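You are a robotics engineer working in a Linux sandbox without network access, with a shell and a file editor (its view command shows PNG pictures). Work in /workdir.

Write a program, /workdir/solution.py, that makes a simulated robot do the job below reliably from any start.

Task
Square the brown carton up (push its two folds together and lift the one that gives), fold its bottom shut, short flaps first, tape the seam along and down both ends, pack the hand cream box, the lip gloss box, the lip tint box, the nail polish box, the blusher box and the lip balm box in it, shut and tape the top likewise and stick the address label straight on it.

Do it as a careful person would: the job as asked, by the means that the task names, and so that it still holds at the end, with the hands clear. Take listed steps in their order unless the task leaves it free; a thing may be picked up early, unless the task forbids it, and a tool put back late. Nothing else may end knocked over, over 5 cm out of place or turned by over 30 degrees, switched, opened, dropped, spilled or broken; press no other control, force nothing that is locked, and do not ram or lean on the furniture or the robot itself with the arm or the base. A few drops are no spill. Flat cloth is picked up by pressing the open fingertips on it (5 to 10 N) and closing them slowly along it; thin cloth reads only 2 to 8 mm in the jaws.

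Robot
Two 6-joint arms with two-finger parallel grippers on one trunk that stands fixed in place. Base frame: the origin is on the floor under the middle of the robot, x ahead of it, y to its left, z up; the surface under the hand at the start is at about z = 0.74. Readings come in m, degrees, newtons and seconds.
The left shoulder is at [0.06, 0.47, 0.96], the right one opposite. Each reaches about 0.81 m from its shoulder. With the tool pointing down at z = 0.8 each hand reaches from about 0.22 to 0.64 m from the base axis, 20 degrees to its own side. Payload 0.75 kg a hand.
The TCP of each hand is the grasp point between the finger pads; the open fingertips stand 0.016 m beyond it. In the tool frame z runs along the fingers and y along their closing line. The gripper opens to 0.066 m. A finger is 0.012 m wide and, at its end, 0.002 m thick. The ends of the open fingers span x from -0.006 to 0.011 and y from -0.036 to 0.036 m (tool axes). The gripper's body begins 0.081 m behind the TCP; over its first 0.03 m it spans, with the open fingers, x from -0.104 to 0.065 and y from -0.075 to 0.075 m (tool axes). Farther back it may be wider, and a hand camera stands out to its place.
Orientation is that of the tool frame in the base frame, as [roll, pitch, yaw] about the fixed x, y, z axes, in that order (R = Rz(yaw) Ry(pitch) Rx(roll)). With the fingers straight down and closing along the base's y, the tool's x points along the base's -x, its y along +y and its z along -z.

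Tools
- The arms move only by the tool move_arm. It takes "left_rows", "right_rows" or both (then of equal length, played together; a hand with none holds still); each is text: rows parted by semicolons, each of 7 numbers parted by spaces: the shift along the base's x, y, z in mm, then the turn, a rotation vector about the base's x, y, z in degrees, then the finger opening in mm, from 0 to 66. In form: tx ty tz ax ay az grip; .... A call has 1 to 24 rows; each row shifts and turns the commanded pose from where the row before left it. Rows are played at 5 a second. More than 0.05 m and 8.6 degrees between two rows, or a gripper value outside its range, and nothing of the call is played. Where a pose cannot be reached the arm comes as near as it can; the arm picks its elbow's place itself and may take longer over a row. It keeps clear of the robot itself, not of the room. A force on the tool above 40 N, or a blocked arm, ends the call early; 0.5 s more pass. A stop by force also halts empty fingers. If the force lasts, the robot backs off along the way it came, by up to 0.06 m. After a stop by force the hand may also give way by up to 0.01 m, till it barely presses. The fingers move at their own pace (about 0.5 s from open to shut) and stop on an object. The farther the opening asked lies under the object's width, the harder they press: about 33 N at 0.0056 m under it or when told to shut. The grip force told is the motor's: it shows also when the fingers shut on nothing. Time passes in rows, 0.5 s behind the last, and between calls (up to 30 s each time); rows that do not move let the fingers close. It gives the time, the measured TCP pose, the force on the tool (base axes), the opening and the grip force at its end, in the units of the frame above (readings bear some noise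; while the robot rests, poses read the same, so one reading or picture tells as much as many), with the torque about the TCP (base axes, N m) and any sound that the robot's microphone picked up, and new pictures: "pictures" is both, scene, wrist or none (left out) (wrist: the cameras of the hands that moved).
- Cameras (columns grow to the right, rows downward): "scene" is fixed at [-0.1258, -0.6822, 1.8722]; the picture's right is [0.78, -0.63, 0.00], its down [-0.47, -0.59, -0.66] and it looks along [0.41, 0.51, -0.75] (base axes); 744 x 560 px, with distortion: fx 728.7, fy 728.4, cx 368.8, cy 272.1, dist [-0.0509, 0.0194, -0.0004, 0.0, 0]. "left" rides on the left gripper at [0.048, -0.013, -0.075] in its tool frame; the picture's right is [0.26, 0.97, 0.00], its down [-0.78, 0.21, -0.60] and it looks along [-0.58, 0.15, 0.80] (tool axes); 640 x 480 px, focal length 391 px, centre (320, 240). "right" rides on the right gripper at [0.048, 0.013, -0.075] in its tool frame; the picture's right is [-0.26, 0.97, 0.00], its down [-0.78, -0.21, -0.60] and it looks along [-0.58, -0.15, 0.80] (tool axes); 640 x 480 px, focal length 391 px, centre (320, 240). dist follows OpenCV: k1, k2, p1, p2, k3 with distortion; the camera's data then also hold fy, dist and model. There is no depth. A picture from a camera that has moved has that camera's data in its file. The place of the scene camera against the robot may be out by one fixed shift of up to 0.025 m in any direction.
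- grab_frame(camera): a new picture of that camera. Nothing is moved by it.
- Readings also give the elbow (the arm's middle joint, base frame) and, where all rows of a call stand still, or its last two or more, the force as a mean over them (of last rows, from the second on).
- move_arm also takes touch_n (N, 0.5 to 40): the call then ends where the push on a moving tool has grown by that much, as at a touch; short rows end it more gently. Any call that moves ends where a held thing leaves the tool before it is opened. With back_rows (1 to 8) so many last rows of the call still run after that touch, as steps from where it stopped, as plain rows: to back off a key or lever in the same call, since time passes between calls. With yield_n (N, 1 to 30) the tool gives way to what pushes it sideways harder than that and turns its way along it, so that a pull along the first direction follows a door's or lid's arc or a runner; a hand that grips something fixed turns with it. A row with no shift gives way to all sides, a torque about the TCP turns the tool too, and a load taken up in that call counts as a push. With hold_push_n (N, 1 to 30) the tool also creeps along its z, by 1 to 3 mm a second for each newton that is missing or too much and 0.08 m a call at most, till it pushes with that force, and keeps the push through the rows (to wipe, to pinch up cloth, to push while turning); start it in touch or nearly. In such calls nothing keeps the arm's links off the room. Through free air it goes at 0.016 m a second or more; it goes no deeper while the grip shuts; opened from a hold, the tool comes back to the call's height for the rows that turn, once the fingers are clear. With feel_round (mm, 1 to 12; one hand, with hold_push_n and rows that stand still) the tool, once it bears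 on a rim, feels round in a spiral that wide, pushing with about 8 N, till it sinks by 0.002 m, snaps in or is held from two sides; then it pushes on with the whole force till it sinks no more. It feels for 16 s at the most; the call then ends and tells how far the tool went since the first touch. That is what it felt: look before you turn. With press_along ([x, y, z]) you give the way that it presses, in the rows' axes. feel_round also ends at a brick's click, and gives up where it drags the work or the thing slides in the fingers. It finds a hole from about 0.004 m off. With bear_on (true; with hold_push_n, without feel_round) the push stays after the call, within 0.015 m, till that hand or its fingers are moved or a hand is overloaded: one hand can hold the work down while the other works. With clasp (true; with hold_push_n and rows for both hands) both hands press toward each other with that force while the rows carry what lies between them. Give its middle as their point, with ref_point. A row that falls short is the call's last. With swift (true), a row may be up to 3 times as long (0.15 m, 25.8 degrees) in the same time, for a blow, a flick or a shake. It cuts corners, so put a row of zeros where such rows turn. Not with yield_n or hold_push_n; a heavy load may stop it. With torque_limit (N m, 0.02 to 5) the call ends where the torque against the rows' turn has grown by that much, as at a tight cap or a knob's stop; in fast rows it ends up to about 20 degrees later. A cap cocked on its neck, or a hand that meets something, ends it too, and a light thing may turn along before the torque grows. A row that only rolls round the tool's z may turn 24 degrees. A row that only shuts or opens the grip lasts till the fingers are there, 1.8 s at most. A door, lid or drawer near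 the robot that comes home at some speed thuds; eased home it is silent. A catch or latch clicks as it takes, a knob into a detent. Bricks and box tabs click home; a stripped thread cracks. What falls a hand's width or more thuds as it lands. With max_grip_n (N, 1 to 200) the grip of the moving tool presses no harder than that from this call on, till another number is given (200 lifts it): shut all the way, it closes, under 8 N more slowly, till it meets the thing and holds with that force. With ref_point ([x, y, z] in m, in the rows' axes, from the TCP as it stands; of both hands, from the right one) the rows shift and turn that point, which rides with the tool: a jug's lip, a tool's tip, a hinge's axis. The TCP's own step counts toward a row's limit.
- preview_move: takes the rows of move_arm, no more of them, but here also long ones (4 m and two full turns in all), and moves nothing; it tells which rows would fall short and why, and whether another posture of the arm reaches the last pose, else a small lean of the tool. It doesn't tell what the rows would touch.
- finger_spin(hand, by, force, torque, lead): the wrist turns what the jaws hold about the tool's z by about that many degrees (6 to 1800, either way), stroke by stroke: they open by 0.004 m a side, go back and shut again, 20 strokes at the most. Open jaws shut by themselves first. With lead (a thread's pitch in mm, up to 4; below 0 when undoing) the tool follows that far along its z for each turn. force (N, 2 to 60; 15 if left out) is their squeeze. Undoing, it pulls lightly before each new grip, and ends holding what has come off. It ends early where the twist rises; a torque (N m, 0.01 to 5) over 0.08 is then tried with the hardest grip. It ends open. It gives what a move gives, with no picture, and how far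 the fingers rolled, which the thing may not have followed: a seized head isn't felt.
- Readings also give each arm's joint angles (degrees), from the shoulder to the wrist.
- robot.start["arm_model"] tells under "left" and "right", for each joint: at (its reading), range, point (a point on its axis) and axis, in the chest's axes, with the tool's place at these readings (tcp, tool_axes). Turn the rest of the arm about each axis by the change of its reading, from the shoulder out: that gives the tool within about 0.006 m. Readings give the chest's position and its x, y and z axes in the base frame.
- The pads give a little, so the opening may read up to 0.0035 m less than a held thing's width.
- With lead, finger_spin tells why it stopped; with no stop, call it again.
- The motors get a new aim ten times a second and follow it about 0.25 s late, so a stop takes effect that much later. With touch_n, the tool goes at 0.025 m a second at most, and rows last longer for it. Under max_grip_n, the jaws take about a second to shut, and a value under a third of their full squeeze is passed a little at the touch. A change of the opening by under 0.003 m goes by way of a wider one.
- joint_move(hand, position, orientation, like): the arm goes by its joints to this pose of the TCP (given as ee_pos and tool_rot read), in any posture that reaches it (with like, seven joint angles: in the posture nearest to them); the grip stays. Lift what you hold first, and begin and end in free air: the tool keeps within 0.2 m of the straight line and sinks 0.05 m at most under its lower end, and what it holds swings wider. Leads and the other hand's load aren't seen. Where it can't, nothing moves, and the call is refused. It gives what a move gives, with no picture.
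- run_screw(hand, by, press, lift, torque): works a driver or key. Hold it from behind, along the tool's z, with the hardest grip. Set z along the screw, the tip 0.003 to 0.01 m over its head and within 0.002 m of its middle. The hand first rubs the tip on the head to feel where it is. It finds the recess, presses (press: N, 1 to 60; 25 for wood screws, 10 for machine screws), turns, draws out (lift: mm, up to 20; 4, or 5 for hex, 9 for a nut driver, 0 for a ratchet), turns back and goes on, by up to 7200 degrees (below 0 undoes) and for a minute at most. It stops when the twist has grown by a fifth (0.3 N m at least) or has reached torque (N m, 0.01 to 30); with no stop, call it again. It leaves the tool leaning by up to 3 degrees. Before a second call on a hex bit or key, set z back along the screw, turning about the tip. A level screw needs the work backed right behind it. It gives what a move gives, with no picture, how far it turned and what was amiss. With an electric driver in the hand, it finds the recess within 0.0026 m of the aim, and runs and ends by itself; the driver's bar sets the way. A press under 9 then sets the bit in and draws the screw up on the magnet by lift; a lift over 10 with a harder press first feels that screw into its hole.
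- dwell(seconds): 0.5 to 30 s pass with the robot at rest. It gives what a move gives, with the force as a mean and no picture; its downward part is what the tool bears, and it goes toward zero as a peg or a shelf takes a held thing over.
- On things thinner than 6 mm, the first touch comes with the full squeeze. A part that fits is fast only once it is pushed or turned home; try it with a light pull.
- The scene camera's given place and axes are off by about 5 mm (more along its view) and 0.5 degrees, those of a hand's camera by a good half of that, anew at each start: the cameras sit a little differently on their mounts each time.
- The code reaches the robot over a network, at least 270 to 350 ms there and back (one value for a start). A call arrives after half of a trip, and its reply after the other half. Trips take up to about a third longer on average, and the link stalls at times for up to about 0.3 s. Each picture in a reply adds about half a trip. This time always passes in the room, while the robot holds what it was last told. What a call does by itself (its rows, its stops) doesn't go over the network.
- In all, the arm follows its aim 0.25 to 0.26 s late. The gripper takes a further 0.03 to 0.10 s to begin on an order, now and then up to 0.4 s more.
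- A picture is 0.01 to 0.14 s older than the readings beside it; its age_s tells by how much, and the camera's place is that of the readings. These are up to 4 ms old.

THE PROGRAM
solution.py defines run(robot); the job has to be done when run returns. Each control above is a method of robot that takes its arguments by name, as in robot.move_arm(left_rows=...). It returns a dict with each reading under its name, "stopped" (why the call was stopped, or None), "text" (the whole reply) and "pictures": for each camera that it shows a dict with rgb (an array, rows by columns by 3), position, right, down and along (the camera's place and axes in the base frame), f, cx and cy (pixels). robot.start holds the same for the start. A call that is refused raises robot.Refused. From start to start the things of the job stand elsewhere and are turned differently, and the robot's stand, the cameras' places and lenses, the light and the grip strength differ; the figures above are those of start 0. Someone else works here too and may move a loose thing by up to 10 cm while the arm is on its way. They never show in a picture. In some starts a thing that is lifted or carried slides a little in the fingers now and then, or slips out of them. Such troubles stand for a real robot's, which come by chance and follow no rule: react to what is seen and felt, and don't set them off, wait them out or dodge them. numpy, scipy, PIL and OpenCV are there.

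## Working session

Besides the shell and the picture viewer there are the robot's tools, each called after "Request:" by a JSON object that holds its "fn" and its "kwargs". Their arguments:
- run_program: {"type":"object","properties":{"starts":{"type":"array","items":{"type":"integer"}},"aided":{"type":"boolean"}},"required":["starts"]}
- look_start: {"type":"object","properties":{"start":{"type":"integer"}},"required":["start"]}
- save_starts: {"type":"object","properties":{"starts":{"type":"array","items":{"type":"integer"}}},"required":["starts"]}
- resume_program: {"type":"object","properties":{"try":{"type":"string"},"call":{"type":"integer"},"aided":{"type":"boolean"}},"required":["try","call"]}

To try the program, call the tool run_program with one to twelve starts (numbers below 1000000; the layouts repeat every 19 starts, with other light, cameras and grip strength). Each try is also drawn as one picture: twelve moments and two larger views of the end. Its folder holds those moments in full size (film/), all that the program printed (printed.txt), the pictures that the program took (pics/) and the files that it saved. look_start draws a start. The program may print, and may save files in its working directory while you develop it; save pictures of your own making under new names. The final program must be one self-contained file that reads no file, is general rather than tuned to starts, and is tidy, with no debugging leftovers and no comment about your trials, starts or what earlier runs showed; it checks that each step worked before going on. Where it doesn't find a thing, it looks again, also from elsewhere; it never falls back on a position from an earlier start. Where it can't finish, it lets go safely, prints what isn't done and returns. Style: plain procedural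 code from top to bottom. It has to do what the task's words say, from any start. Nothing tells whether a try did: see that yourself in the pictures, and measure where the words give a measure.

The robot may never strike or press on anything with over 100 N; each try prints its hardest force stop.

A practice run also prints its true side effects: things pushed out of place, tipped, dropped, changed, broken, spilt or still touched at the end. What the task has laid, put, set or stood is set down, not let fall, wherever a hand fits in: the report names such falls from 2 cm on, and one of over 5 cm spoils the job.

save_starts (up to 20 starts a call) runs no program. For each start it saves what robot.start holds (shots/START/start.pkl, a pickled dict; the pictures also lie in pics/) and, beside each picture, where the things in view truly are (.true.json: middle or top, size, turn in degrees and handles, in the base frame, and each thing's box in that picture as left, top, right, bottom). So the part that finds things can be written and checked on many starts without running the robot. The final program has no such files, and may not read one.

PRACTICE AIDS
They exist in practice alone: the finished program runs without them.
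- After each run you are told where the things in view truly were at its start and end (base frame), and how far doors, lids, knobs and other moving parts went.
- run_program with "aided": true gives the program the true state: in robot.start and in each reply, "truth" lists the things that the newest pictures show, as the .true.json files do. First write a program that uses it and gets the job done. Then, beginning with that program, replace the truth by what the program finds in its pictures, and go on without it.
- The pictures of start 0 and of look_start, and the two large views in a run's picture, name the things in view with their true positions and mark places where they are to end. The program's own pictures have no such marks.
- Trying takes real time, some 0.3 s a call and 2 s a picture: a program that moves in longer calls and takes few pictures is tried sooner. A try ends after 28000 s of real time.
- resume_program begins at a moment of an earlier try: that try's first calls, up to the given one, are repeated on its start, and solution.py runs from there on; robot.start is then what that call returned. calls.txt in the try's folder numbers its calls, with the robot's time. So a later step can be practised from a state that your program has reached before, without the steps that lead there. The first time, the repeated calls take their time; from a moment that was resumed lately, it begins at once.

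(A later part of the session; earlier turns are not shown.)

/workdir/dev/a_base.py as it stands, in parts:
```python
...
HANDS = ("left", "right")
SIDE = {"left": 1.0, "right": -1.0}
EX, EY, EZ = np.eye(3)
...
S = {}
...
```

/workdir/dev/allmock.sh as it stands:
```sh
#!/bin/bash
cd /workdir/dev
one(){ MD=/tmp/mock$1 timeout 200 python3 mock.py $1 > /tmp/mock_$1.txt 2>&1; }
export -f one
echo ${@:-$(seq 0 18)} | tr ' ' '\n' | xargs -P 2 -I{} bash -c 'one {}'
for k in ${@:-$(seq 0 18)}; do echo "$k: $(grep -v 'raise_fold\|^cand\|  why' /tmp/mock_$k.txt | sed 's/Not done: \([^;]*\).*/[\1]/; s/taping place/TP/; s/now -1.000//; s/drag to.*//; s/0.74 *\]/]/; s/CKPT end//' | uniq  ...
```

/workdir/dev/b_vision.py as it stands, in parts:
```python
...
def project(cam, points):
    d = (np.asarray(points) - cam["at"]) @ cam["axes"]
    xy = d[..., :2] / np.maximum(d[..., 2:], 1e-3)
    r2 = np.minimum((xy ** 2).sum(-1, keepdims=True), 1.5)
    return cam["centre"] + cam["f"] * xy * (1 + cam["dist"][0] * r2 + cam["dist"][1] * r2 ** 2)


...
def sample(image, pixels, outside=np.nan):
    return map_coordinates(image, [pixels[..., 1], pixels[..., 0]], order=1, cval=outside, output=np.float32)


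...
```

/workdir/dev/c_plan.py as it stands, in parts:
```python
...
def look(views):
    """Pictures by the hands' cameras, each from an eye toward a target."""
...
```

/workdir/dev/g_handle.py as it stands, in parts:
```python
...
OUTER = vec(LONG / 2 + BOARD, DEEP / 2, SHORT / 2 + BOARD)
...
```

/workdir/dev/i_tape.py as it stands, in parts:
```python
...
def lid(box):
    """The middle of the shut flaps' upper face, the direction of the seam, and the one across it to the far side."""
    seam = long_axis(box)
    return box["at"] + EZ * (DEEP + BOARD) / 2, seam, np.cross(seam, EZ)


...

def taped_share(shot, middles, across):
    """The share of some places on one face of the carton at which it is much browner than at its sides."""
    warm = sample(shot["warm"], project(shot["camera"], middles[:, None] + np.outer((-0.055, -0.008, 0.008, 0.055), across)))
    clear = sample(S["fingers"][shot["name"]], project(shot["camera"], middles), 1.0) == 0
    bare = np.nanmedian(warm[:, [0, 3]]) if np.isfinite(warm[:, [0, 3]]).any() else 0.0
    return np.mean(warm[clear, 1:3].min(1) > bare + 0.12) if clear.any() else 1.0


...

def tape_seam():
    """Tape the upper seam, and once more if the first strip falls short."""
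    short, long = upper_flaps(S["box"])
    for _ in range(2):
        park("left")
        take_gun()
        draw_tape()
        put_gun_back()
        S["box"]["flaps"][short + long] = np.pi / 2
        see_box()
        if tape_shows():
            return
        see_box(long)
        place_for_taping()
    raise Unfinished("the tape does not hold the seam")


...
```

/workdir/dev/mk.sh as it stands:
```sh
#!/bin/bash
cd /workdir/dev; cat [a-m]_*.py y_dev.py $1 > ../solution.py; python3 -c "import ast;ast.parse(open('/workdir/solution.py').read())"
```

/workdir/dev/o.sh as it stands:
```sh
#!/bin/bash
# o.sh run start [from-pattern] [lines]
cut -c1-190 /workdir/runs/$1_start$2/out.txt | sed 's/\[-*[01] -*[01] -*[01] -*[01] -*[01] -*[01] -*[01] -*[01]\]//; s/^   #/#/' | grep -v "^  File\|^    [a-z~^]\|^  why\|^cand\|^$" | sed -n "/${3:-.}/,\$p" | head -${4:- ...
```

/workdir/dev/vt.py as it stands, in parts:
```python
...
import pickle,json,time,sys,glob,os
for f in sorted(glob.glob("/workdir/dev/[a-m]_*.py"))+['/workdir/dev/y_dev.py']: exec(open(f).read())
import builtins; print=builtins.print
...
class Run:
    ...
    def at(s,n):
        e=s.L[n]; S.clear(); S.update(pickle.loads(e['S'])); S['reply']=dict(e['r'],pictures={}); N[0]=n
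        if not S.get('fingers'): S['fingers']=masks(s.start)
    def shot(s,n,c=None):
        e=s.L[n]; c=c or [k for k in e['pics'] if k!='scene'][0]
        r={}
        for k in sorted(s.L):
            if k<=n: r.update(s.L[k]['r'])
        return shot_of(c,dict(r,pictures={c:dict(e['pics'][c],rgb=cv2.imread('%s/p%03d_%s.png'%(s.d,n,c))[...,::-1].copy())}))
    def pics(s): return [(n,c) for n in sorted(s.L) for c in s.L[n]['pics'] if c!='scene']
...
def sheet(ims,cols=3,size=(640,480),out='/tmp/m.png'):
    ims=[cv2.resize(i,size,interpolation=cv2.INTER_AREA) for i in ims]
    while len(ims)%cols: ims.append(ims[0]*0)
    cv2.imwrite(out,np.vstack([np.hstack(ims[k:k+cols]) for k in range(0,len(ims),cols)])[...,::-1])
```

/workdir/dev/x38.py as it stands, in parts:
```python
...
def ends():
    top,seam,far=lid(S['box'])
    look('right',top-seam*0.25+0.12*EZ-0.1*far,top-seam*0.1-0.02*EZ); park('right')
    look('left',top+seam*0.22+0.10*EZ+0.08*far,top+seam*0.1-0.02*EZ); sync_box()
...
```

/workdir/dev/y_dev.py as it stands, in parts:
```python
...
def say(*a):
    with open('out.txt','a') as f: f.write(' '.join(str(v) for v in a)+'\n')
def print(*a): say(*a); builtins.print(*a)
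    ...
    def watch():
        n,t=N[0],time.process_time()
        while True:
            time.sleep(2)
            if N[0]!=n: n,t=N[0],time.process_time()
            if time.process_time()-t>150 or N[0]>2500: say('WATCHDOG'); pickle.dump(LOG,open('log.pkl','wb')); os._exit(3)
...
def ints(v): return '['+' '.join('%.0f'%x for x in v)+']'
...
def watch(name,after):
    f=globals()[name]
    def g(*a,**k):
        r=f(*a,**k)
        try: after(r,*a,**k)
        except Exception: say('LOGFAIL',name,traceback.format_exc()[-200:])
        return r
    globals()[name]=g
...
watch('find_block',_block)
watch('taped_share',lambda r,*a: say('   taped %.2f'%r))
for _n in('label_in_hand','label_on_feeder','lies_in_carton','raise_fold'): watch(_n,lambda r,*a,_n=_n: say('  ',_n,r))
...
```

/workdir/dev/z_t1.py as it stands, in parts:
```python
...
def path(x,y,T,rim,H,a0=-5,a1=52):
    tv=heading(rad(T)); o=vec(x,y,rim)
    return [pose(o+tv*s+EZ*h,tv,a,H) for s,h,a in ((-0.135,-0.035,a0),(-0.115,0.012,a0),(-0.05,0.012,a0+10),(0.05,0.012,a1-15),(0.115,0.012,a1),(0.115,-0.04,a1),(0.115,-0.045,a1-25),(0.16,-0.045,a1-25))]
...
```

```bash
cd /workdir/dev; cat > z35.py <<'E'
from vt import *
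def prof(run,n,c):
    r=Run(run); r.at(n+1); top,seam,far=lid(S['box']); shot=r.shot(n,c); end=SIDE[c]*seam
    out=[]
    for mid in (top+np.outer(np.linspace(0,0.095,12),end), top+OUTER[0]*end-np.outer(np.linspace(0.006,0.028,8),EZ)):
        px=project(shot['camera'],mid[:,None]+np.outer((-0.055,-0.008,0.008,0.055),far))
        w=sample(shot['warm'],px); l=sample(shot['light'],px)
        out.append('w'+ints(100*(w[:,1:3].min(1)-np.nanmedian(w[:,[0,3]])))+' l'+ints(100*(l[:,1:3].mean(1)-np.nanmedian(l[:,[0,3]]))))
    return shot,out
if __name__=='__main__':
  ims=[]
  for d in sorted(glob.glob('/workdir/runs/05[678]_start*')):
    run=os.path.basename(d); r=Run(run); txt=open(d+'/out.txt').read().split('\n')
    for i,l in enumerate(txt):
        if l.startswith('SEEN') and 'tape_seam' in l and any('taped' in x for x in txt[i+1:i+4]):
            n=int(l.split()[1][1:])
            for k,c in r.pics():
                if k in(n+1,n+2):
                    try: shot,o=prof(run,k,c)
                    except KeyError: continue
                    print(run,k,c,*o)
                    if run.startswith('058'): ims.append(shot['rgb'])
  sheet(ims,2)
E
python3 z35.py
```

```text
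056_start23 157 left w[70 72 74 76 78 81 84 85 87 89 91 91] l[-26 -26 -28 -30 -31 -33 -34 -34 -36 -36 -36 -37] w[121 114 113 110 111 112 110 108] l[-65 -60 -57 -55 -55 -52 -50 -49]
056_start23 158 right w[18 21 24 31 34 26 27 14 3 -7 -11 -12] l[-3 -3 -7 -9 -10 -10 -9 -2 6 13 19 22] w[29 28 30 35 39 40 41 43] l[-6 -4 -5 -7 -8 -9 -9 -9]
057_start28 194 left w[64 65 66 69 73 75 77 78 83 84 88 89] l[-17 -18 -20 -21 -24 -26 -28 -30 -31 -33 -35 -36] w[107 109 105 110 108 106 104 105] l[-50 -48 -47 -47 -46 -44 -44 -43]
057_start28 195 right w[24 29 36 46 52 65 73 61 51 38 22 18] l[-5 -10 -15 -22 -23 -27 -30 -26 -18 -13 -8 -6] w[37 39 38 42 47 48 47 47] l[-4 -5 -6 -7 -9 -9 -8 -8]
057_start28 426 left w[63 64 67 70 75 76 78 81 86 87 89 89] l[-16 -17 -18 -20 -23 -24 -26 -27 -30 -31 -34 -38] w[115 116 113 110 108 109 109 109] l[-51 -51 -48 -46 -47 -47 -46 -46]
057_start28 427 right w[50 52 56 56 66 71 82 80 61 50 39 35] l[-23 -24 -27 -26 -28 -29 -32 -30 -24 -19 -14 -13] w[48 48 50 46 48 47 47 46] l[-11 -11 -11 -11 -11 -12 -11 -11]
057_start52 165 left w[75 77 81 82 86 88 90 87 91 90 91 91] l[-28 -29 -31 -32 -33 -34 -35 -35 -35 -36 -38 -40] w[106 107 106 102 100 100 101 98] l[-61 -60 -58 -56 -55 -54 -52 -51]
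057_start52 166 right w[7 10 15 20 25 39 38 38 28 21 12 5] l[6 2 -1 -7 -11 -17 -18 -15 -5 -2 2 2] w[36 36 36 36 39 37 40 40] l[-6 -6 -5 -5 -5 -5 -5 -5]
058_start35 163 left w[59 60 62 63 64 66 66 68 69 69 68 70] l[-22 -22 -22 -23 -23 -24 -24 -25 -26 -27 -32 -36] w[106 108 107 108 105 106 97 94] l[-54 -54 -51 -49 -47 -46 -43 -41]
058_start35 164 right w[1 5 15 23 27 36 36 20 6 -1 -3 -12] l[8 2 -5 -12 -13 -14 -11 -5 5 9 14 15] w[42 42 43 46 46 45 47 47] l[-6 -6 -6 -7 -6 -5 -6 -5]
058_start35 222 left w[59 59 60 62 63 64 66 66 68 69 69 68] l[-20 -21 -21 -22 -22 -23 -24 -25 -25 -27 -30 -36] w[107 104 102 103 103 96 91 90] l[-53 -51 -50 -48 -45 -42 -40 -39]
058_start35 223 right w[0 6 13 22 26 36 31 20 4 -5 -6 -13] l[8 2 -4 -10 -12 -11 -10 -4 5 11 17 17] w[39 44 43 43 44 46 46 46] l[-6 -8 -7 -6 -6 -7 -6 -6]
```

View /tmp/m.png

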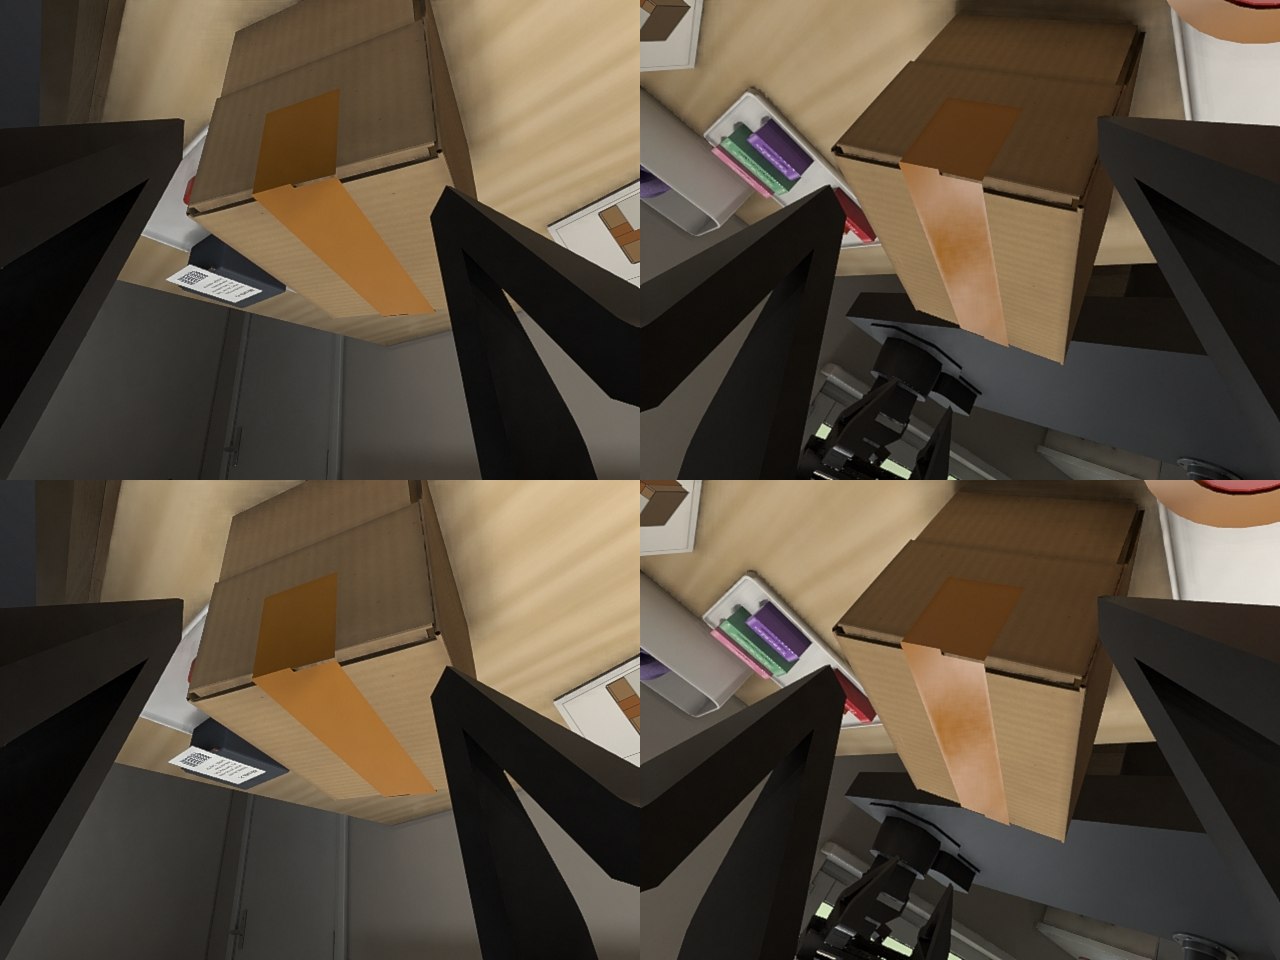

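```bash
cd /workdir/dev; python3 - <<'E'
s=open('i_tape.py').read()
a=s.index('def taped_share'); b=s.index('def tape_seam')
s=s[:a]+'''def taped(shot, middles, across):
    """At which of some places a face of the carton is much browner than at its sides, or hidden."""
    pixels = project(shot["camera"], middles[:, None] + np.outer((-0.055, -0.008, 0.008, 0.055), across))
    warm, hidden = sample(shot["warm"], pixels), sample(S["fingers"][shot["name"]], pixels[:, 1], 1.0) > 0
    bare = np.nanmedian(warm[:, [0, 3]]) if np.isfinite(warm[:, [0, 3]]).any() else 0.0
    return hidden | (warm[:, 1:3].min(1) > bare + 0.12)


def tape_shows():
    """Whether the tape is seen along the seam and down both ends. Glare may hide it from one side."""
    top, seam, far = lid(S["box"])
    on_seam, on_ends = np.zeros(24, bool), []
    for h in HANDS:
        end = SIDE[h] * seam
        shot, = look({h: (top + 0.24 * end + 0.09 * SIDE[h] * far + 0.12 * EZ, top + 0.08 * end - 0.02 * EZ)})
        on_seam |= taped(shot, top + np.outer(np.linspace(-0.095, 0.095, 24), seam), far)
        on_ends.append(taped(shot, top + OUTER[0] * end - np.outer(np.linspace(0.006, 0.028, 8), EZ), far))
    return on_seam.mean() > 0.8 and min(map(np.mean, on_ends)) > 0.6


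'''+s[b:]
open('i_tape.py','w').write(s)
s=open('y_dev.py').read().replace("watch('taped_share',lambda r,*a: say('   taped %.2f'%r))","watch('taped',lambda r,*a: say('   taped',''.join('01'[int(v)] for v in r)))"); open('y_dev.py','w').write(s)
E
cat > z36.py <<'E'
from vt import *
for run,n in(('058_start35',163),('057_start52',165),('056_start23',157),('057_start28',426)):
    r=Run(run); r.at(n+1); look=lambda v:[r.shot(n+('right' in v),list(v)[0])]; print(run,tape_shows())
E
python3 z36.py; grep -n "taped_share\|tape_shows" mock_stubs.txt; ./mk.sh x40.py; GAMMA=50 ./allmock.sh 3 10 2>&1 | tail
```

```text
16:def taped_share(*a): return 1
3: Stopped: the tape does not hold the seam. [tape the bottom] TP [ 0.385 -0.006 ] 150 room 0.019 taped 111111111111111111111111 taped 11111111 taped 000000000001111111111111 taped 00000000 taped 111111111111111111111111 taped 11111111 taped 000000000001111111111111 taped 00000000 Stopped: the tape does not hold the seam. [tape the bottom] call 229 t 569.9 
10: Stopped: the tape does not hold the seam. [tape the bottom] TP [ 0.385 -0.018 ] 150 room 0.018 taped 111111111111111111110111 taped 00000000 taped 000000000000000011110000 taped 00000000 TP [ 0.385 -0.018 ] 150 room 0.018 now 0.005 taped 111111111111111111111000 taped 00000000 taped 000000000000000111110000 taped 00000000 Stopped: the tape does not hold the seam. [tape the bottom] call 245 t 617.3 
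Traceback (most recent call last):
  File "/workdir/dev/z36.py", line 3, in <module>
    r=Run(run); r.at(n+1); look=lambda v:[r.shot(n+('right' in v),list(v)[0])]; print(run,tape_shows())
                                                                                          ~~~~~~~~~~^^
  File "<string>", line 251, in tape_shows
  File "<string>", line 238, in look
  File "<string>", line 187, in travel
  File "<string>", line 320, in swing
  File "<string>", line 237, in play
  File "<string>", line 8, in call
  File "<string>", line 191, in call
KeyError: 'robot'
```

```bash
cd /workdir/dev; sed -i 's/^def taped_share(\*a): return 1/def taped(shot,m,a): return np.ones(len(m),bool)/' mock_stubs.txt; sed -i 's/^from vt import \*/exec(open("vt.py").read())/' z36.py; python3 z36.py;  GAMMA=50 ./allmock.sh 3 10 2>&1 | tail
```

```text
   taped 111111111111111111111111
   taped 11111111
   taped 000011111100000000000000
   taped 11111111
058_start35 True
   taped 111111111111111111111111
   taped 11111111
   taped 001111111110000000000000
   taped 11111111
057_start52 True
   taped 111111111111111111111111
   taped 11111111
   taped 000011111111100000001110
   taped 11111111
056_start23 True
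   taped 111111111111111111111111
   taped 11111111
   taped 111111111111111111111111
   taped 11111111
057_start28 True
3:  TP [ 0.385 -0.006 ] 150 room 0.019 TP [ 0.385 -0.006 ] 150 room 0.026 call 397 t 1013.9 
10:  TP [ 0.385 -0.018 ] 150 room 0.018 call 428 t 1097.6 
```

```bash
cd /workdir/dev; GAMMA=48 ./allmock.sh 0 2 5 7 11 12 13 15 17 18 2>&1 | cut -c1-200
```

```text
0:  TP [ 0.385 -0.006 ] 150 room 0.019 TP [ 0.385 -0.006 ] 150 room 0.026 call 414 t 1063.6 
2: TP [ 0.385 -0.006 ] 150 room 0.019 TP [ 0.385 -0.006 ] 150 room 0.026 call 417 t 1055.9 
5:  TP [ 0.385 -0.006 ] 150 room 0.019 TP [ 0.385 -0.006 ] 150 room 0.026 call 409 t 1043.5 
7:  TP [ 0.385 -0.006 ] 150 room 0.019 TP [ 0.385 -0.006 ] 150 room 0.026 call 410 t 1046.8 
11:  TP [ 0.385 -0.006 ] 150 room 0.019 TP [ 0.385 -0.006 ] 150 room 0.026 call 398 t 1016.0 
12:  TP [ 0.385 -0.006 ] 150 room 0.019 TP [ 0.385 -0.006 ] 150 room 0.026 call 400 t 1029.2 
13:  TP [0.37 0.006 ] 150 room 0.005 TP [0.385 0.018 ] 150 room 0.017 call 405 t 1034.2 
15:  TP [ 0.385 -0.006 ] 150 room 0.019 TP [ 0.385 -0.006 ] 150 room 0.026 call 411 t 1050.7 
17:  TP [ 0.385 -0.006 ] 150 room 0.019 TP [ 0.385 -0.006 ] 150 room 0.026 call 397 t 1011.3 
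18:  TP [ 0.385 -0.006 ] 150 room 0.019 TP [ 0.385 -0.006 ] 150 room 0.026 call 397 t 1007.9 
```

Request:
{"fn": "run_program", "kwargs": {"starts": [57,59,60,62,64,67,68,69,70,72,74,75], "aided": true}}

```text
start 57: the program ran to its end; ended at 1477 s after 434 calls; force stops 0; side effects: none; picture: runs/059_start57/film.png
truly, at the start (base frame, m): brown carton middle [0.471, 0.068, 0.742], turned -121.0 degrees; hand cream box middle [0.606, 0.33, 0.762], turned -92.0 degrees; lip gloss box middle [0.608, 0.405, 0.758], turned -92.0 degrees; lip tint box middle [0.464, 0.259, 0.759], turned -92.0 degrees; nail polish box middle [0.604, 0.255, 0.762], turned -92.0 degrees; blusher box middle [0.466, 0.334, 0.757], turned -92.0 degrees; lip balm box middle [0.468, 0.409, 0.758], turned -92.0 degrees; address label middle [0.429, -0.448, 0.82], turned -85.0 degrees; brown carton back bottom flap middle [0.328, -0.009, 0.751], turned to 0.0 degrees (shut 90.0, open 0.0); brown carton back wall middle [0.399, -0.052, 0.751], turned to 178.0 degrees (shut 90.0, open 0.0); brown carton right wall middle [0.384, -0.078, 0.744], turned to 2.0 degrees (shut 90.0, open 0.0); brown carton front bottom flap middle [0.4, 0.111, 0.742], turned to 0.0 degrees (shut 90.0, open 0.0); white goods tray middle [0.536, 0.332, 0.746], turned -92.0 degrees; brown carton left bottom flap middle [0.418, 0.135, 0.748], turned to 0.0 degrees (shut 90.0, open 0.0); brown carton back top flap middle [0.471, -0.095, 0.751], turned to 0.0 degrees (shut 90.0, open 0.0); brown carton right top flap middle [0.452, -0.119, 0.744], turned to -0.0 degrees (shut 90.0, open 0.0)
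truly, at the end (base frame, m): brown carton middle [0.414, 0.051, 0.79], turned -26.0 degrees; address label middle [0.38, -0.028, 0.84], turned 65.0 degrees; label feeder middle [0.455, -0.446, 0.782], turned -85.0 degrees; white tool tray middle [0.468, -0.374, 0.746], turned -85.0 degrees; red tape gun middle [0.462, -0.303, 0.774], turned 4.0 degrees; white goods tray middle [0.536, 0.332, 0.746], turned -92.0 degrees
truly, parts that move: brown carton back bottom flap turns from 90 (shut) to 0 (open) degrees: 0 at the start, -16.2 to 90.3 on the way, 90 at the end; brown carton back wall turns from 90 (shut) to 0 (open) degrees: 178 at the start, 45 to 178 on the way, 92.4 at the end; brown carton right wall turns from 90 (shut) to 0 (open) degrees: 2 at the start, 2 to 135 on the way, 87.6 at the end; brown carton front bottom flap turns from 90 (shut) to 0 (open) degrees: 0 at the start, 0 to 90.3 on the way, 90 at the end; brown carton left bottom flap turns from 90 (shut) to 0 (open) degrees: 0 at the start, 0 to 146.3 on the way, 89.7 at the end; brown carton back top flap turns from 90 (shut) to 0 (open) degrees: 0 at the start, -123.8 to 90.3 on the way, 90.2 at the end; brown carton right top flap turns from 90 (shut) to 0 (open) degrees: -0 at the start, -121.7 to 146.3 on the way, 90 at the end; brown carton left wall turns from 90 (shut) to 0 (open) degrees: 2 at the start, 2 to 135 on the way, 87.6 at the end

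start 59: the program ran to its end; ended at 1498 s after 439 calls; force stops 0; side effects: none; picture: runs/059_start59/film.png
truly, at the start (base frame, m): brown carton middle [0.419, 0.042, 0.742], turned -94.0 degrees; hand cream box middle [0.518, 0.3, 0.762], turned -88.0 degrees; brown carton inside top [0.377, 0.045, 0.813], turned -94.0 degrees; lip gloss box middle [0.516, 0.375, 0.758], turned -88.0 degrees; lip tint box middle [0.38, 0.221, 0.759], turned -88.0 degrees; nail polish box middle [0.52, 0.225, 0.762], turned -88.0 degrees; blusher box middle [0.378, 0.296, 0.757], turned -88.0 degrees; lip balm box middle [0.376, 0.37, 0.758], turned -88.0 degrees; address label middle [0.409, -0.494, 0.82], turned -93.0 degrees; brown carton back bottom flap middle [0.326, -0.092, 0.751], turned to 0.0 degrees (shut 90.0, open 0.0); white goods tray middle [0.448, 0.298, 0.746], turned -88.0 degrees; brown carton front bottom flap middle [0.335, 0.047, 0.742], turned to 0.0 degrees (shut 90.0, open 0.0); brown carton back wall middle [0.409, -0.098, 0.751], turned to 178.0 degrees (shut 90.0, open 0.0); brown carton left bottom flap middle [0.341, 0.077, 0.748], turned to 0.0 degrees (shut 90.0, open 0.0); brown carton left wall middle [0.421, 0.072, 0.748], turned to 2.0 degrees (shut 90.0, open 0.0); brown carton back top flap middle [0.493, -0.103, 0.751], turned to 0.0 degrees (shut 90.0, open 0.0)
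truly, at the end (base frame, m): brown carton middle [0.414, 0.047, 0.79], turned -25.0 degrees; address label middle [0.375, -0.031, 0.84], turned 67.0 degrees; label feeder middle [0.436, -0.495, 0.782], turned -92.0 degrees; white tool tray middle [0.458, -0.426, 0.746], turned -93.0 degrees; red tape gun middle [0.462, -0.356, 0.774], turned -4.0 degrees; white goods tray middle [0.448, 0.298, 0.746], turned -88.0 degrees; lilac t-shirt middle [0.638, 0.541, 0.78], its own corners (two of the hem, then the upper outer ends) [[0.643, 0.622, 0.747], [0.661, 0.546, 0.746], [0.54, 0.525, 0.746], [0.711, 0.602, 0.748]], the middle of its top edge [0.585, 0.449, 0.747], 17% lying open; white laundry basket middle [0.628, 0.55, 0.79], turned 180.0 degrees
truly, parts that move: brown carton back bottom flap turns from 90 (shut) to 0 (open) degrees: 0 at the start, -18.9 to 90.3 on the way, 90 at the end; brown carton front bottom flap turns from 90 (shut) to 0 (open) degrees: 0 at the start, -0.9 to 90.3 on the way, 90 at the end; brown carton back wall turns from 90 (shut) to 0 (open) degrees: 178 at the start, 45 to 178 on the way, 92.3 at the end; brown carton left bottom flap turns from 90 (shut) to 0 (open) degrees: 0 at the start, 0 to 146.7 on the way, 89.7 at the end; brown carton left wall turns from 90 (shut) to 0 (open) degrees: 2 at the start, 2 to 135 on the way, 87.7 at the end; brown carton back top flap turns from 90 (shut) to 0 (open) degrees: 0 at the start, -128 to 90.4 on the way, 90.2 at the end; brown carton front top flap turns from 90 (shut) to 0 (open) degrees: 0 at the start, -122.7 to 90.3 on the way, 90.3 at the end; brown carton left top flap turns from 90 (shut) to 0 (open) degrees: 0 at the start, -120.4 to 137.3 on the way, 90 at the end

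start 60: the simulator could not run this start; take another

start 62: the program ran to its end; ended at 1521 s after 442 calls; force stops 0; side effects: none; picture: runs/059_start62/film.png
truly, at the start (base frame, m): hand cream box middle [0.399, 0.328, 0.762], turned 89.0 degrees; brown carton inside top [0.404, 0.086, 0.813], turned -114.0 degrees; lip gloss box middle [0.398, 0.253, 0.758], turned 89.0 degrees; lip tint box middle [0.541, 0.4, 0.759], turned 89.0 degrees; nail polish box middle [0.401, 0.403, 0.762], turned 89.0 degrees; blusher box middle [0.539, 0.325, 0.757], turned 89.0 degrees; lip balm box middle [0.538, 0.25, 0.758], turned 89.0 degrees; address label middle [0.419, -0.431, 0.82], turned -90.0 degrees; brown carton back bottom flap middle [0.309, -0.026, 0.751], turned to 0.0 degrees (shut 90.0, open 0.0); brown carton back wall middle [0.386, -0.059, 0.751], turned to 178.0 degrees (shut 90.0, open 0.0); brown carton back top flap middle [0.463, -0.093, 0.751], turned to 0.0 degrees (shut 90.0, open 0.0); brown carton front bottom flap middle [0.366, 0.103, 0.742], turned to 0.0 degrees (shut 90.0, open 0.0); brown carton left bottom flap middle [0.381, 0.129, 0.748], turned to 0.0 degrees (shut 90.0, open 0.0); brown carton left wall middle [0.454, 0.096, 0.748], turned to 2.0 degrees (shut 90.0, open 0.0); brown carton front top flap middle [0.519, 0.035, 0.742], turned to 0.0 degrees (shut 90.0, open 0.0); brown carton left top flap middle [0.528, 0.064, 0.748], turned to 0.0 degrees (shut 90.0, open 0.0)
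truly, at the end (base frame, m): brown carton middle [0.407, 0.048, 0.79], turned -27.0 degrees; address label middle [0.363, -0.031, 0.84], turned 63.0 degrees; label feeder middle [0.445, -0.431, 0.782], turned -90.0 degrees; white tool tray middle [0.465, -0.361, 0.746], turned -90.0 degrees; white goods tray middle [0.469, 0.327, 0.746], turned 89.0 degrees; red tape gun middle [0.463, -0.304, 0.774], turned -3.0 degrees
truly, parts that move: brown carton back bottom flap turns from 90 (shut) to 0 (open) degrees: 0 at the start, -20.1 to 90.3 on the way, 90 at the end; brown carton back wall turns from 90 (shut) to 0 (open) degrees: 178 at the start, 45 to 178 on the way, 92.6 at the end; brown carton back top flap turns from 90 (shut) to 0 (open) degrees: 0 at the start, -125.8 to 90.4 on the way, 90.2 at the end; brown carton front bottom flap turns from 90 (shut) to 0 (open) degrees: 0 at the start, -0.1 to 90.3 on the way, 90 at the end; brown carton left bottom flap turns from 90 (shut) to 0 (open) degrees: 0 at the start, 0 to 146.8 on the way, 89.7 at the end; brown carton left wall turns from 90 (shut) to 0 (open) degrees: 2 at the start, 2 to 135 on the way, 87.4 at the end; brown carton front top flap turns from 90 (shut) to 0 (open) degrees: 0 at the start, -122.7 to 90.3 on the way, 90.3 at the end; brown carton left top flap turns from 90 (shut) to 0 (open) degrees: 0 at the start, -120.2 to 137.2 on the way, 90 at the end

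start 64: the simulator could not run this start; take another

start 67: the simulator could not run this start; take another

start 68: the simulator could not run this start; take another

start 69: the simulator could not run this start; take another

start 70: the program did not end by itself; ended at 354 s after 109 calls; force stops 0; side effects: none; picture: runs/059_start70/film.png
truly, at the start (base frame, m): brown carton middle [0.469, 0.046, 0.742], turned -175.0 degrees; hand cream box middle [0.467, 0.409, 0.762], turned -76.0 degrees; brown carton inside top [0.465, 0.088, 0.813], turned -175.0 degrees; lip gloss box middle [0.449, 0.482, 0.758], turned -76.0 degrees; lip tint box middle [0.349, 0.303, 0.759], turned -76.0 degrees; nail polish box middle [0.485, 0.336, 0.762], turned -76.0 degrees; blusher box middle [0.331, 0.376, 0.757], turned -76.0 degrees; lip balm box middle [0.313, 0.448, 0.758], turned -76.0 degrees; address label middle [0.383, -0.331, 0.82], turned -90.0 degrees; brown carton back top flap middle [0.338, -0.05, 0.751], turned to 0.0 degrees (shut 90.0, open 0.0); brown carton back wall middle [0.33, 0.033, 0.751], turned to 178.0 degrees (shut 90.0, open 0.0); brown carton right top flap middle [0.308, -0.049, 0.744], turned to -0.0 degrees (shut 90.0, open 0.0); brown carton back bottom flap middle [0.322, 0.116, 0.751], turned to 0.0 degrees (shut 90.0, open 0.0); brown carton front top flap middle [0.477, -0.037, 0.742], turned to 0.0 degrees (shut 90.0, open 0.0); brown carton left top flap middle [0.507, -0.031, 0.748], turned to 0.0 degrees (shut 90.0, open 0.0); red tape gun middle [0.419, -0.191, 0.774], turned 0.0 degrees
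truly, at the end (base frame, m): brown carton middle [0.332, -0.05, 0.859], turned -29.0 degrees; hand cream box middle [0.462, 0.415, 0.762], turned -78.0 degrees; brown carton inside top [0.368, 0.013, 0.901], turned -29.0 degrees; lip gloss box middle [0.446, 0.488, 0.758], turned -77.0 degrees; lip tint box middle [0.343, 0.31, 0.759], turned -77.0 degrees; blusher box middle [0.326, 0.383, 0.757], turned -77.0 degrees; lip balm box middle [0.309, 0.456, 0.758], turned -77.0 degrees; address label middle [0.383, -0.331, 0.82], turned -90.0 degrees; brown carton front bottom flap middle [0.333, -0.049, 0.943], turned to 1.5 degrees (shut 90.0, open 0.0); brown carton back bottom flap middle [0.409, 0.073, 0.943], turned to -2.3 degrees (shut 90.0, open 0.0); brown carton left bottom flap middle [0.312, 0.042, 0.904], turned to 88.7 degrees (shut 90.0, open 0.0); brown carton right bottom flap middle [0.429, -0.02, 0.904], turned to 88.6 degrees (shut 90.0, open 0.0); brown carton left wall middle [0.282, 0.061, 0.859], turned to 87.2 degrees (shut 90.0, open 0.0); brown carton back wall middle [0.408, 0.072, 0.859], turned to 92.8 degrees (shut 90.0, open 0.0); brown carton right wall middle [0.459, -0.039, 0.859], turned to 87.2 degrees (shut 90.0, open 0.0); brown carton left top flap middle [0.281, 0.062, 0.779], turned to -1.3 degrees (shut 90.0, open 0.0)
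truly, parts that move: brown carton back top flap turns from 90 (shut) to 0 (open) degrees: 0 at the start, 0 to 1.4 on the way, 1.4 at the end; brown carton back wall turns from 90 (shut) to 0 (open) degrees: 178 at the start, 45 to 178 on the way, 92.8 at the end; brown carton right top flap turns from 90 (shut) to 0 (open) degrees: -0 at the start, -0.1 to 0.9 on the way, 0 at the end; brown carton back bottom flap turns from 90 (shut) to 0 (open) degrees: 0 at the start, -17.1 to 1.9 on the way, -2.3 at the end; brown carton front top flap turns from 90 (shut) to 0 (open) degrees: 0 at the start, -0.1 to 0.1 on the way, -0 at the end; brown carton left top flap turns from 90 (shut) to 0 (open) degrees: 0 at the start, -1.4 to 0 on the way, -1.3 at the end; brown carton left wall turns from 90 (shut) to 0 (open) degrees: 2 at the start, 2 to 135 on the way, 87.2 at the end; brown carton front bottom flap turns from 90 (shut) to 0 (open) degrees: 0 at the start, -0.7 to 2.5 on the way, 1.5 at the end

start 72: the program ran to its end; ended at 1073 s after 310 calls; force stops 0; side effects: none; picture: runs/059_start72/film.png
truly, at the start (base frame, m): brown carton middle [0.404, 0.085, 0.742], turned -85.0 degrees; hand cream box middle [0.561, 0.342, 0.762], turned -88.0 degrees; brown carton inside top [0.362, 0.081, 0.813], turned -85.0 degrees; lip gloss box middle [0.559, 0.417, 0.758], turned -88.0 degrees; lip tint box middle [0.424, 0.261, 0.759], turned -88.0 degrees; nail polish box middle [0.564, 0.267, 0.762], turned -88.0 degrees; blusher box middle [0.422, 0.336, 0.757], turned -88.0 degrees; lip balm box middle [0.419, 0.411, 0.758], turned -88.0 degrees; address label middle [0.408, -0.446, 0.82], turned -93.0 degrees; brown carton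 back bottom flap middle [0.334, -0.063, 0.751], turned to 0.0 degrees (shut 90.0, open 0.0); brown carton back wall middle [0.417, -0.055, 0.751], turned to 178.0 degrees (shut 90.0, open 0.0); brown carton front bottom flap middle [0.32, 0.077, 0.742], turned to 0.0 degrees (shut 90.0, open 0.0); brown carton left bottom flap middle [0.321, 0.107, 0.748], turned to 0.0 degrees (shut 90.0, open 0.0); brown carton back top flap middle [0.5, -0.047, 0.751], turned to 0.0 degrees (shut 90.0, open 0.0); brown carton left wall middle [0.401, 0.115, 0.748], turned to 2.0 degrees (shut 90.0, open 0.0); brown carton front top flap middle [0.487, 0.093, 0.742], turned to 0.0 degrees (shut 90.0, open 0.0)
truly, at the end (base frame, m): brown carton middle [0.459, 0.031, 0.79], turned -92.0 degrees; hand cream box middle [0.388, 0.035, 0.76], turned -91.0 degrees; lip gloss box middle [0.388, -0.047, 0.76], turned -88.0 degrees; lip tint box middle [0.391, -0.016, 0.761], turned -91.0 degrees; nail polish box middle [0.378, 0.081, 0.764], turned -90.0 degrees; blusher box middle [0.386, 0.026, 0.789], turned -91.0 degrees; lip balm box middle [0.421, 0.413, 0.758], turned -88.0 degrees; address label middle [0.408, -0.446, 0.82], turned -93.0 degrees; label feeder middle [0.434, -0.447, 0.782], turned -93.0 degrees; white tool tray middle [0.456, -0.378, 0.746], turned -93.0 degrees; red tape gun middle [0.454, -0.307, 0.774], turned -4.0 degrees; white goods tray middle [0.491, 0.339, 0.746], turned -88.0 degrees; brown carton left top flap middle [0.39, 0.166, 0.845], turned to -72.9 degrees (shut 90.0, open 0.0); lilac t-shirt middle [0.638, 0.591, 0.78], its own corners (two of the hem, then the upper outer ends) [[0.643, 0.672, 0.747], [0.661, 0.596, 0.746], [0.54, 0.575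, 0.746], [0.711, 0.652, 0.748]], the middle of its top edge [0.585, 0.499, 0.747], 17% lying open
truly, parts that move: brown carton back bottom flap turns from 90 (shut) to 0 (open) degrees: 0 at the start, -19.7 to 90.3 on the way, 90 at the end; brown carton back wall turns from 90 (shut) to 0 (open) degrees: 178 at the start, 45 to 178 on the way, 92.5 at the end; brown carton front bottom flap turns from 90 (shut) to 0 (open) degrees: 0 at the start, -0.5 to 90.3 on the way, 90 at the end; brown carton left bottom flap turns from 90 (shut) to 0 (open) degrees: 0 at the start, -0.5 to 146.9 on the way, 89.7 at the end; brown carton back top flap turns from 90 (shut) to 0 (open) degrees: 0 at the start, -123.9 to 1.3 on the way, -73.9 at the end; brown carton left wall turns from 90 (shut) to 0 (open) degrees: 2 at the start, 2 to 135 on the way, 87.5 at the end; brown carton front top flap turns from 90 (shut) to 0 (open) degrees: 0 at the start, -121.7 to 1.5 on the way, -72.2 at the end; brown carton left top flap turns from 90 (shut) to 0 (open) degrees: 0 at the start, -122.5 to 0 on the way, -72.9 at the end
Stopped: the carton is not to be seen. Not done: pack the goods; fold the top; tape the top; stick the label on.

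start 74: the simulator could not run this start; take another

start 75: the simulator could not run this start; take another
```

```bash
cd /workdir/dev; ls -d ../runs/059*; for s in 57 59 60 62 64 67 68 69 70 72 74 75; do d=../runs/059_start$s; [ -d $d ] && echo $s $(ls $d | wc -l) $(grep -c . $d/out.txt 2>/dev/null) "$(grep "CKPT\|cpu\|WATCH" $d/out.txt | awk '{printf "%s:%s ",$2,$4}')"; done; ./o.sh 059 70 "STEP 3" 60 | tail -14 | cut -c1-150; ./o.sh 059 72 "PUT nail" 60 | cut -c1-150; free -m; nproc
```

```text
../runs/059_start57
../runs/059_start59
../runs/059_start60
../runs/059_start62
../runs/059_start64
../runs/059_start67
../runs/059_start68
../runs/059_start69
../runs/059_start70
../runs/059_start72
../runs/059_start74
../runs/059_start75
57 112 520 s0:14 16: s1:20 10: s2:75 8: s3:109 9: s4:161 75: s5:190 52: s6:299 24: s7:355 18: s8:407 3: s9:433 3: end:434 
59 111 527 s0:14 14: s1:19 9: s2:68 7: s3:109 43: s4:161 43: s5:190 50: s6:295 30: s7:360 17: s8:412 5: s9:438 3: end:439 
60 46 209 s0:14 18: s1:19 7: s2:74 9: s3:115 88: s4:167 9: 
62 116 543 s0:14 18: s1:20 9: s2:75 9: s3:116 94: s4:168 51: s5:197 4: s6:301 35: s7:357 15: s8:415 6: s9:441 3: end:442 
64 37 128 s0:14 15: s1:19 9: s2:74 9: 
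67 46 206 s0:14 18: s1:21 9: s2:85 10: s3:121 84: 
68 38 134 s0:14 15: s1:20 11: s2:74 9: 
69 50 226 s0:14 16: s1:19 8: s2:73 8: s3:113 9: s4:165 77: 
70 43 136 s0:14 15: s1:24 12: s2:87 11: 
72 88 352 s0:14 15: s1:19 8: s2:73 9: s3:121 40: s4:173 43: s5:202 51: end:310 
74 42 190 s0:14 17: s1:20 9: s2:75 9: s3:109 77: 
75 37 127 s0:14 15: s1:19 9: s2:73 9: 
#99 bend_pair l[-1 1 -3] r[-0 1 -1] box [382 51 859] X-91/-0 Yz-90 sh91 [0 89 -2 89 -0 0 0 -1]
   fit 0.61 reach 0.04 box [380 51 860] X-91 Yz-90 sh91 [0 90 -3 90 0 0 0 0]
SEEN #100 shut_upper_end box [380 51 860] X-91 Yz-90 sh91 [0 90 -3 90 0 0 0 0]
#100    true box [382 51 859] X-91/0 Yz-90 sh91 [0 89 -2 89 -0 0 0 -1]
taping place [0.37  0.006 0.74 ] 150 room 0.005 now -1.000
   best clasp 1 0.029
   best clasp 3 0.028
#102 clasp l[1 2 2] r[1 -2 1] box [385 51 859] X-90/0 Yz-90 sh92 [0 89 -2 89 -0 0 0 -1]
#103 clasp l[2 2 2] r[2 -2 0] box [386 51 859] X-90/-0 Yz-90 sh92 [0 89 -2 89 -0 0 0 -1]
#104 clasp l[-2 0 -3] r[-0 -2 2] box [377 35 859] X-72/-0 Yz-90 sh93 [0 89 -2 89 -0 0 0 -1]
#105 clasp l[-2 -1 -3] r[1 -2 3] box [375 21 859] X-51/0 Yz-90 sh93 [0 89 -2 89 -0 0 0 -1]
#106 clasp l[-0 2 -1] r[3 -4 3] box [374 6 859] X-30/0 Yz-90 sh87 [0 89 -2 89 -0 0 0 -1]
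#107 clasp l[0 0 3] r[4 -4 4] box [374 5 859] X-30/-0 Yz-90 sh87 [2 89 -2 89 -0 0 0 -1]
#108 clasp l[0 -3 -1] r[0 0 2] box [373 8 859] X-29/-0 Yz-90 sh87 [2 89 -2 89 -0 0 0 -1]
PUT nail polish box cream 2,0,-3 y1 t0; gloss -79,3,1 y4 t0; tint -48,5,1 y1 t0; polish 47,-10,1 y2 t90
#284 check_good blusher box 0.55 ('[427 334]', '272', ('[-0 1]', -88.0))
#285 pick_up l[1 1 2] w 0.0657
#287 pick_up l[0 2 -3] w 0.0522
   fit 0.24 reach 0.01 box [392 28 790] X-90 Yz90 sh92 [90 90 90 90 -69 -60 -66 -75]
   fit 0.38 reach 0.04 box [391 25 790] X-91 Yz90 sh92 [90 90 90 90 -69 -60 -66 -75]
   fit 0.38 reach 0.14 box [391 25 790] X-91 Yz90 sh92 [90 90 90 90 -69 -60 -66 -75]
SEEN #289 follow_carton box [391 25 790] X-91 Yz90 sh92 [90 90 90 90 -69 -60 -66 -75]
#289    true box [392 27 790] X-92/0 Yz90 sh88 [90 90 90 90 -72 -71 -74 -73]
#291    true box [392 27 790] X-92/0 Yz90 sh88 [90 90 90 90 -72 -71 -74 -73]
#292 set_down l[-1 -2 1] w 0.0522
#293 set_down l[1 -1 3] w 0.0522
#295 set_down l[0 0 -4] w 0.0622
PUT blusher box cream 2,0,-3 y1 t0; gloss -79,3,1 y4 t0; tint -48,5,1 y1 t0; polish 47,-10,1 y2 t90; blusher -7,0,31 y1 t0
#296 check_good lip balm box 0.73 ('[424 410]', '272', ('[0 1]', -88.0))
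#297 pick_up l[-1 1 1] w 0.0475
#299 pick_up l[-2 1 -2] w 0.0242
   fit 0.22 reach 0.01 box [390 18 790] X-91 Yz90 sh92 [90 90 90 90 -69 -60 -66 -75]
   fit 0.33 reach 0.04 box [391 23 790] X-91 Yz90 sh92 [90 90 90 90 -69 -60 -66 -75]
   fit 0.33 reach 0.14 box [391 25 790] X-91 Yz90 sh92 [90 90 90 90 -69 -60 -66 -75]
   fit 0.33 reach 0.04 box [392 25 790] X-91 Yz90 sh92 [90 90 90 90 -69 -60 -66 -75]
   fit 0.37 reach 0.14 box [393 119 790] X-91 Yz90 sh92 [90 90 90 90 -69 -60 -66 -75]
   fit 0.26 reach 0.04 box [396 119 790] X-92 Yz90 sh92 [90 90 90 90 -69 -60 -66 -75]
   fit 0.33 reach 0.14 box [395 26 790] X-89 Yz90 sh92 [90 90 90 90 -69 -60 -66 -75]
Stopped: the carton is not to be seen. Not done: pack the goods; fold the top; tape the top; stick the label on.
#305 put_down_what_is_held l[1 1 1] box [392 27 790] X-92/0 Yz90 sh88 [90 90 90 90 -72 -71 -74 -73]
#307 rise l[-0 1 -1] box [392 27 790] X-92/0 Yz90 sh88 [90 90 90 90 -72 -71 -74 -73]
#309 rise r[0 1 1] box [392 27 790] X-92/0 Yz90 sh88 [90 90 90 90 -72 -71 -74 -73]
CKPT end call 310 t 1072.5
               total        used        free      shared  buff/cache   available
Mem:            3984         343        2237          13        1643        3640
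Swap:              0           0           0
2
```

```bash
cd /workdir/dev; dmesg 2>/dev/null | tail -5; cat /sys/fs/cgroup/memory.events 2>/dev/null; cat /sys/fs/cgroup/memory.peak /sys/fs/cgroup/memory.max 2>/dev/null; for s in 57 59 60 62 64 67 68 69 70 72 74 75; do d=../runs/059_start$s; echo $s $(for f in ck_s0.pkl ck_s1.pkl ck_s2.pkl ck_s3.pkl ck_s4.pkl ck_s5.pkl ck_s6.pkl ck_s7.pkl ck_s8.pkl out.txt; do [ -f $d/$f ] && date -r $d/$f +%H:%M:%S; done) "|" $(tail -1 $d/out.txt | cut -c1-50); done; ls ../runs/059_start60 | grep -v "^p[0-9]"; cat ../runs/059_start70/printed.txt | tail -3
```

```text
57 12:21:20 12:22:47 12:25:10 12:26:49 12:47:45 12:57:02 13:03:42 13:09:42 13:14:04 13:15:49 | CKPT end call 434 t 1476.4
59 12:21:40 12:22:59 12:25:00 12:36:19 12:48:17 12:57:35 13:04:12 13:10:35 13:14:45 13:16:21 | CKPT end call 439 t 1497.7
60 12:22:50 12:23:27 12:25:47 12:44:41 12:49:16 12:55:58 | best clasp 3 0.021
62 12:22:40 12:23:31 12:25:56 12:45:05 12:57:25 12:58:42 13:06:23 13:11:42 13:15:44 13:17:16 | CKPT end call 442 t 1520.5
64 12:21:39 12:22:55 12:25:18 12:37:14 | #114 bend_pair l[-1 -1 1] r[-0 0 -2] box [386 -
67 12:22:49 12:23:42 12:26:24 12:44:54 12:49:09 | #170 rise r[1 1 -2] box [386 -21 859] X-30/-0 Y
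68 12:21:43 12:23:02 12:25:20 12:37:14 | #114 bend_pair l[1 -1 -4] r[1 0 -2] box [385 -5
69 12:21:16 12:22:21 12:24:49 12:26:46 12:47:51 12:49:09 | #185 clasp l[1 -0 -4] r[0 -0 -2] box [385 29 81
70 12:21:19 12:23:05 12:26:00 12:26:53 | #108 clasp l[0 -3 -1] r[0 0 2] box [373 8 859]
72 12:21:09 12:22:13 12:24:51 12:36:32 12:47:54 12:57:05 13:04:34 | CKPT end call 310 t 1072.5
74 12:22:40 12:23:32 12:26:04 12:44:55 12:49:06 | #158 rise r[-0 -1 1] box [388 -4 859] X-30/-0 Y
75 12:21:43 12:22:58 12:25:21 12:37:14 | #112 bend_pair l[-1 -1 -4] r[1 -1 -2] box [384
ck_s0.pkl
ck_s1.pkl
ck_s2.pkl
ck_s3.pkl
ck_s4.pkl
out.txt
pics
printed.txt
solution.py
```

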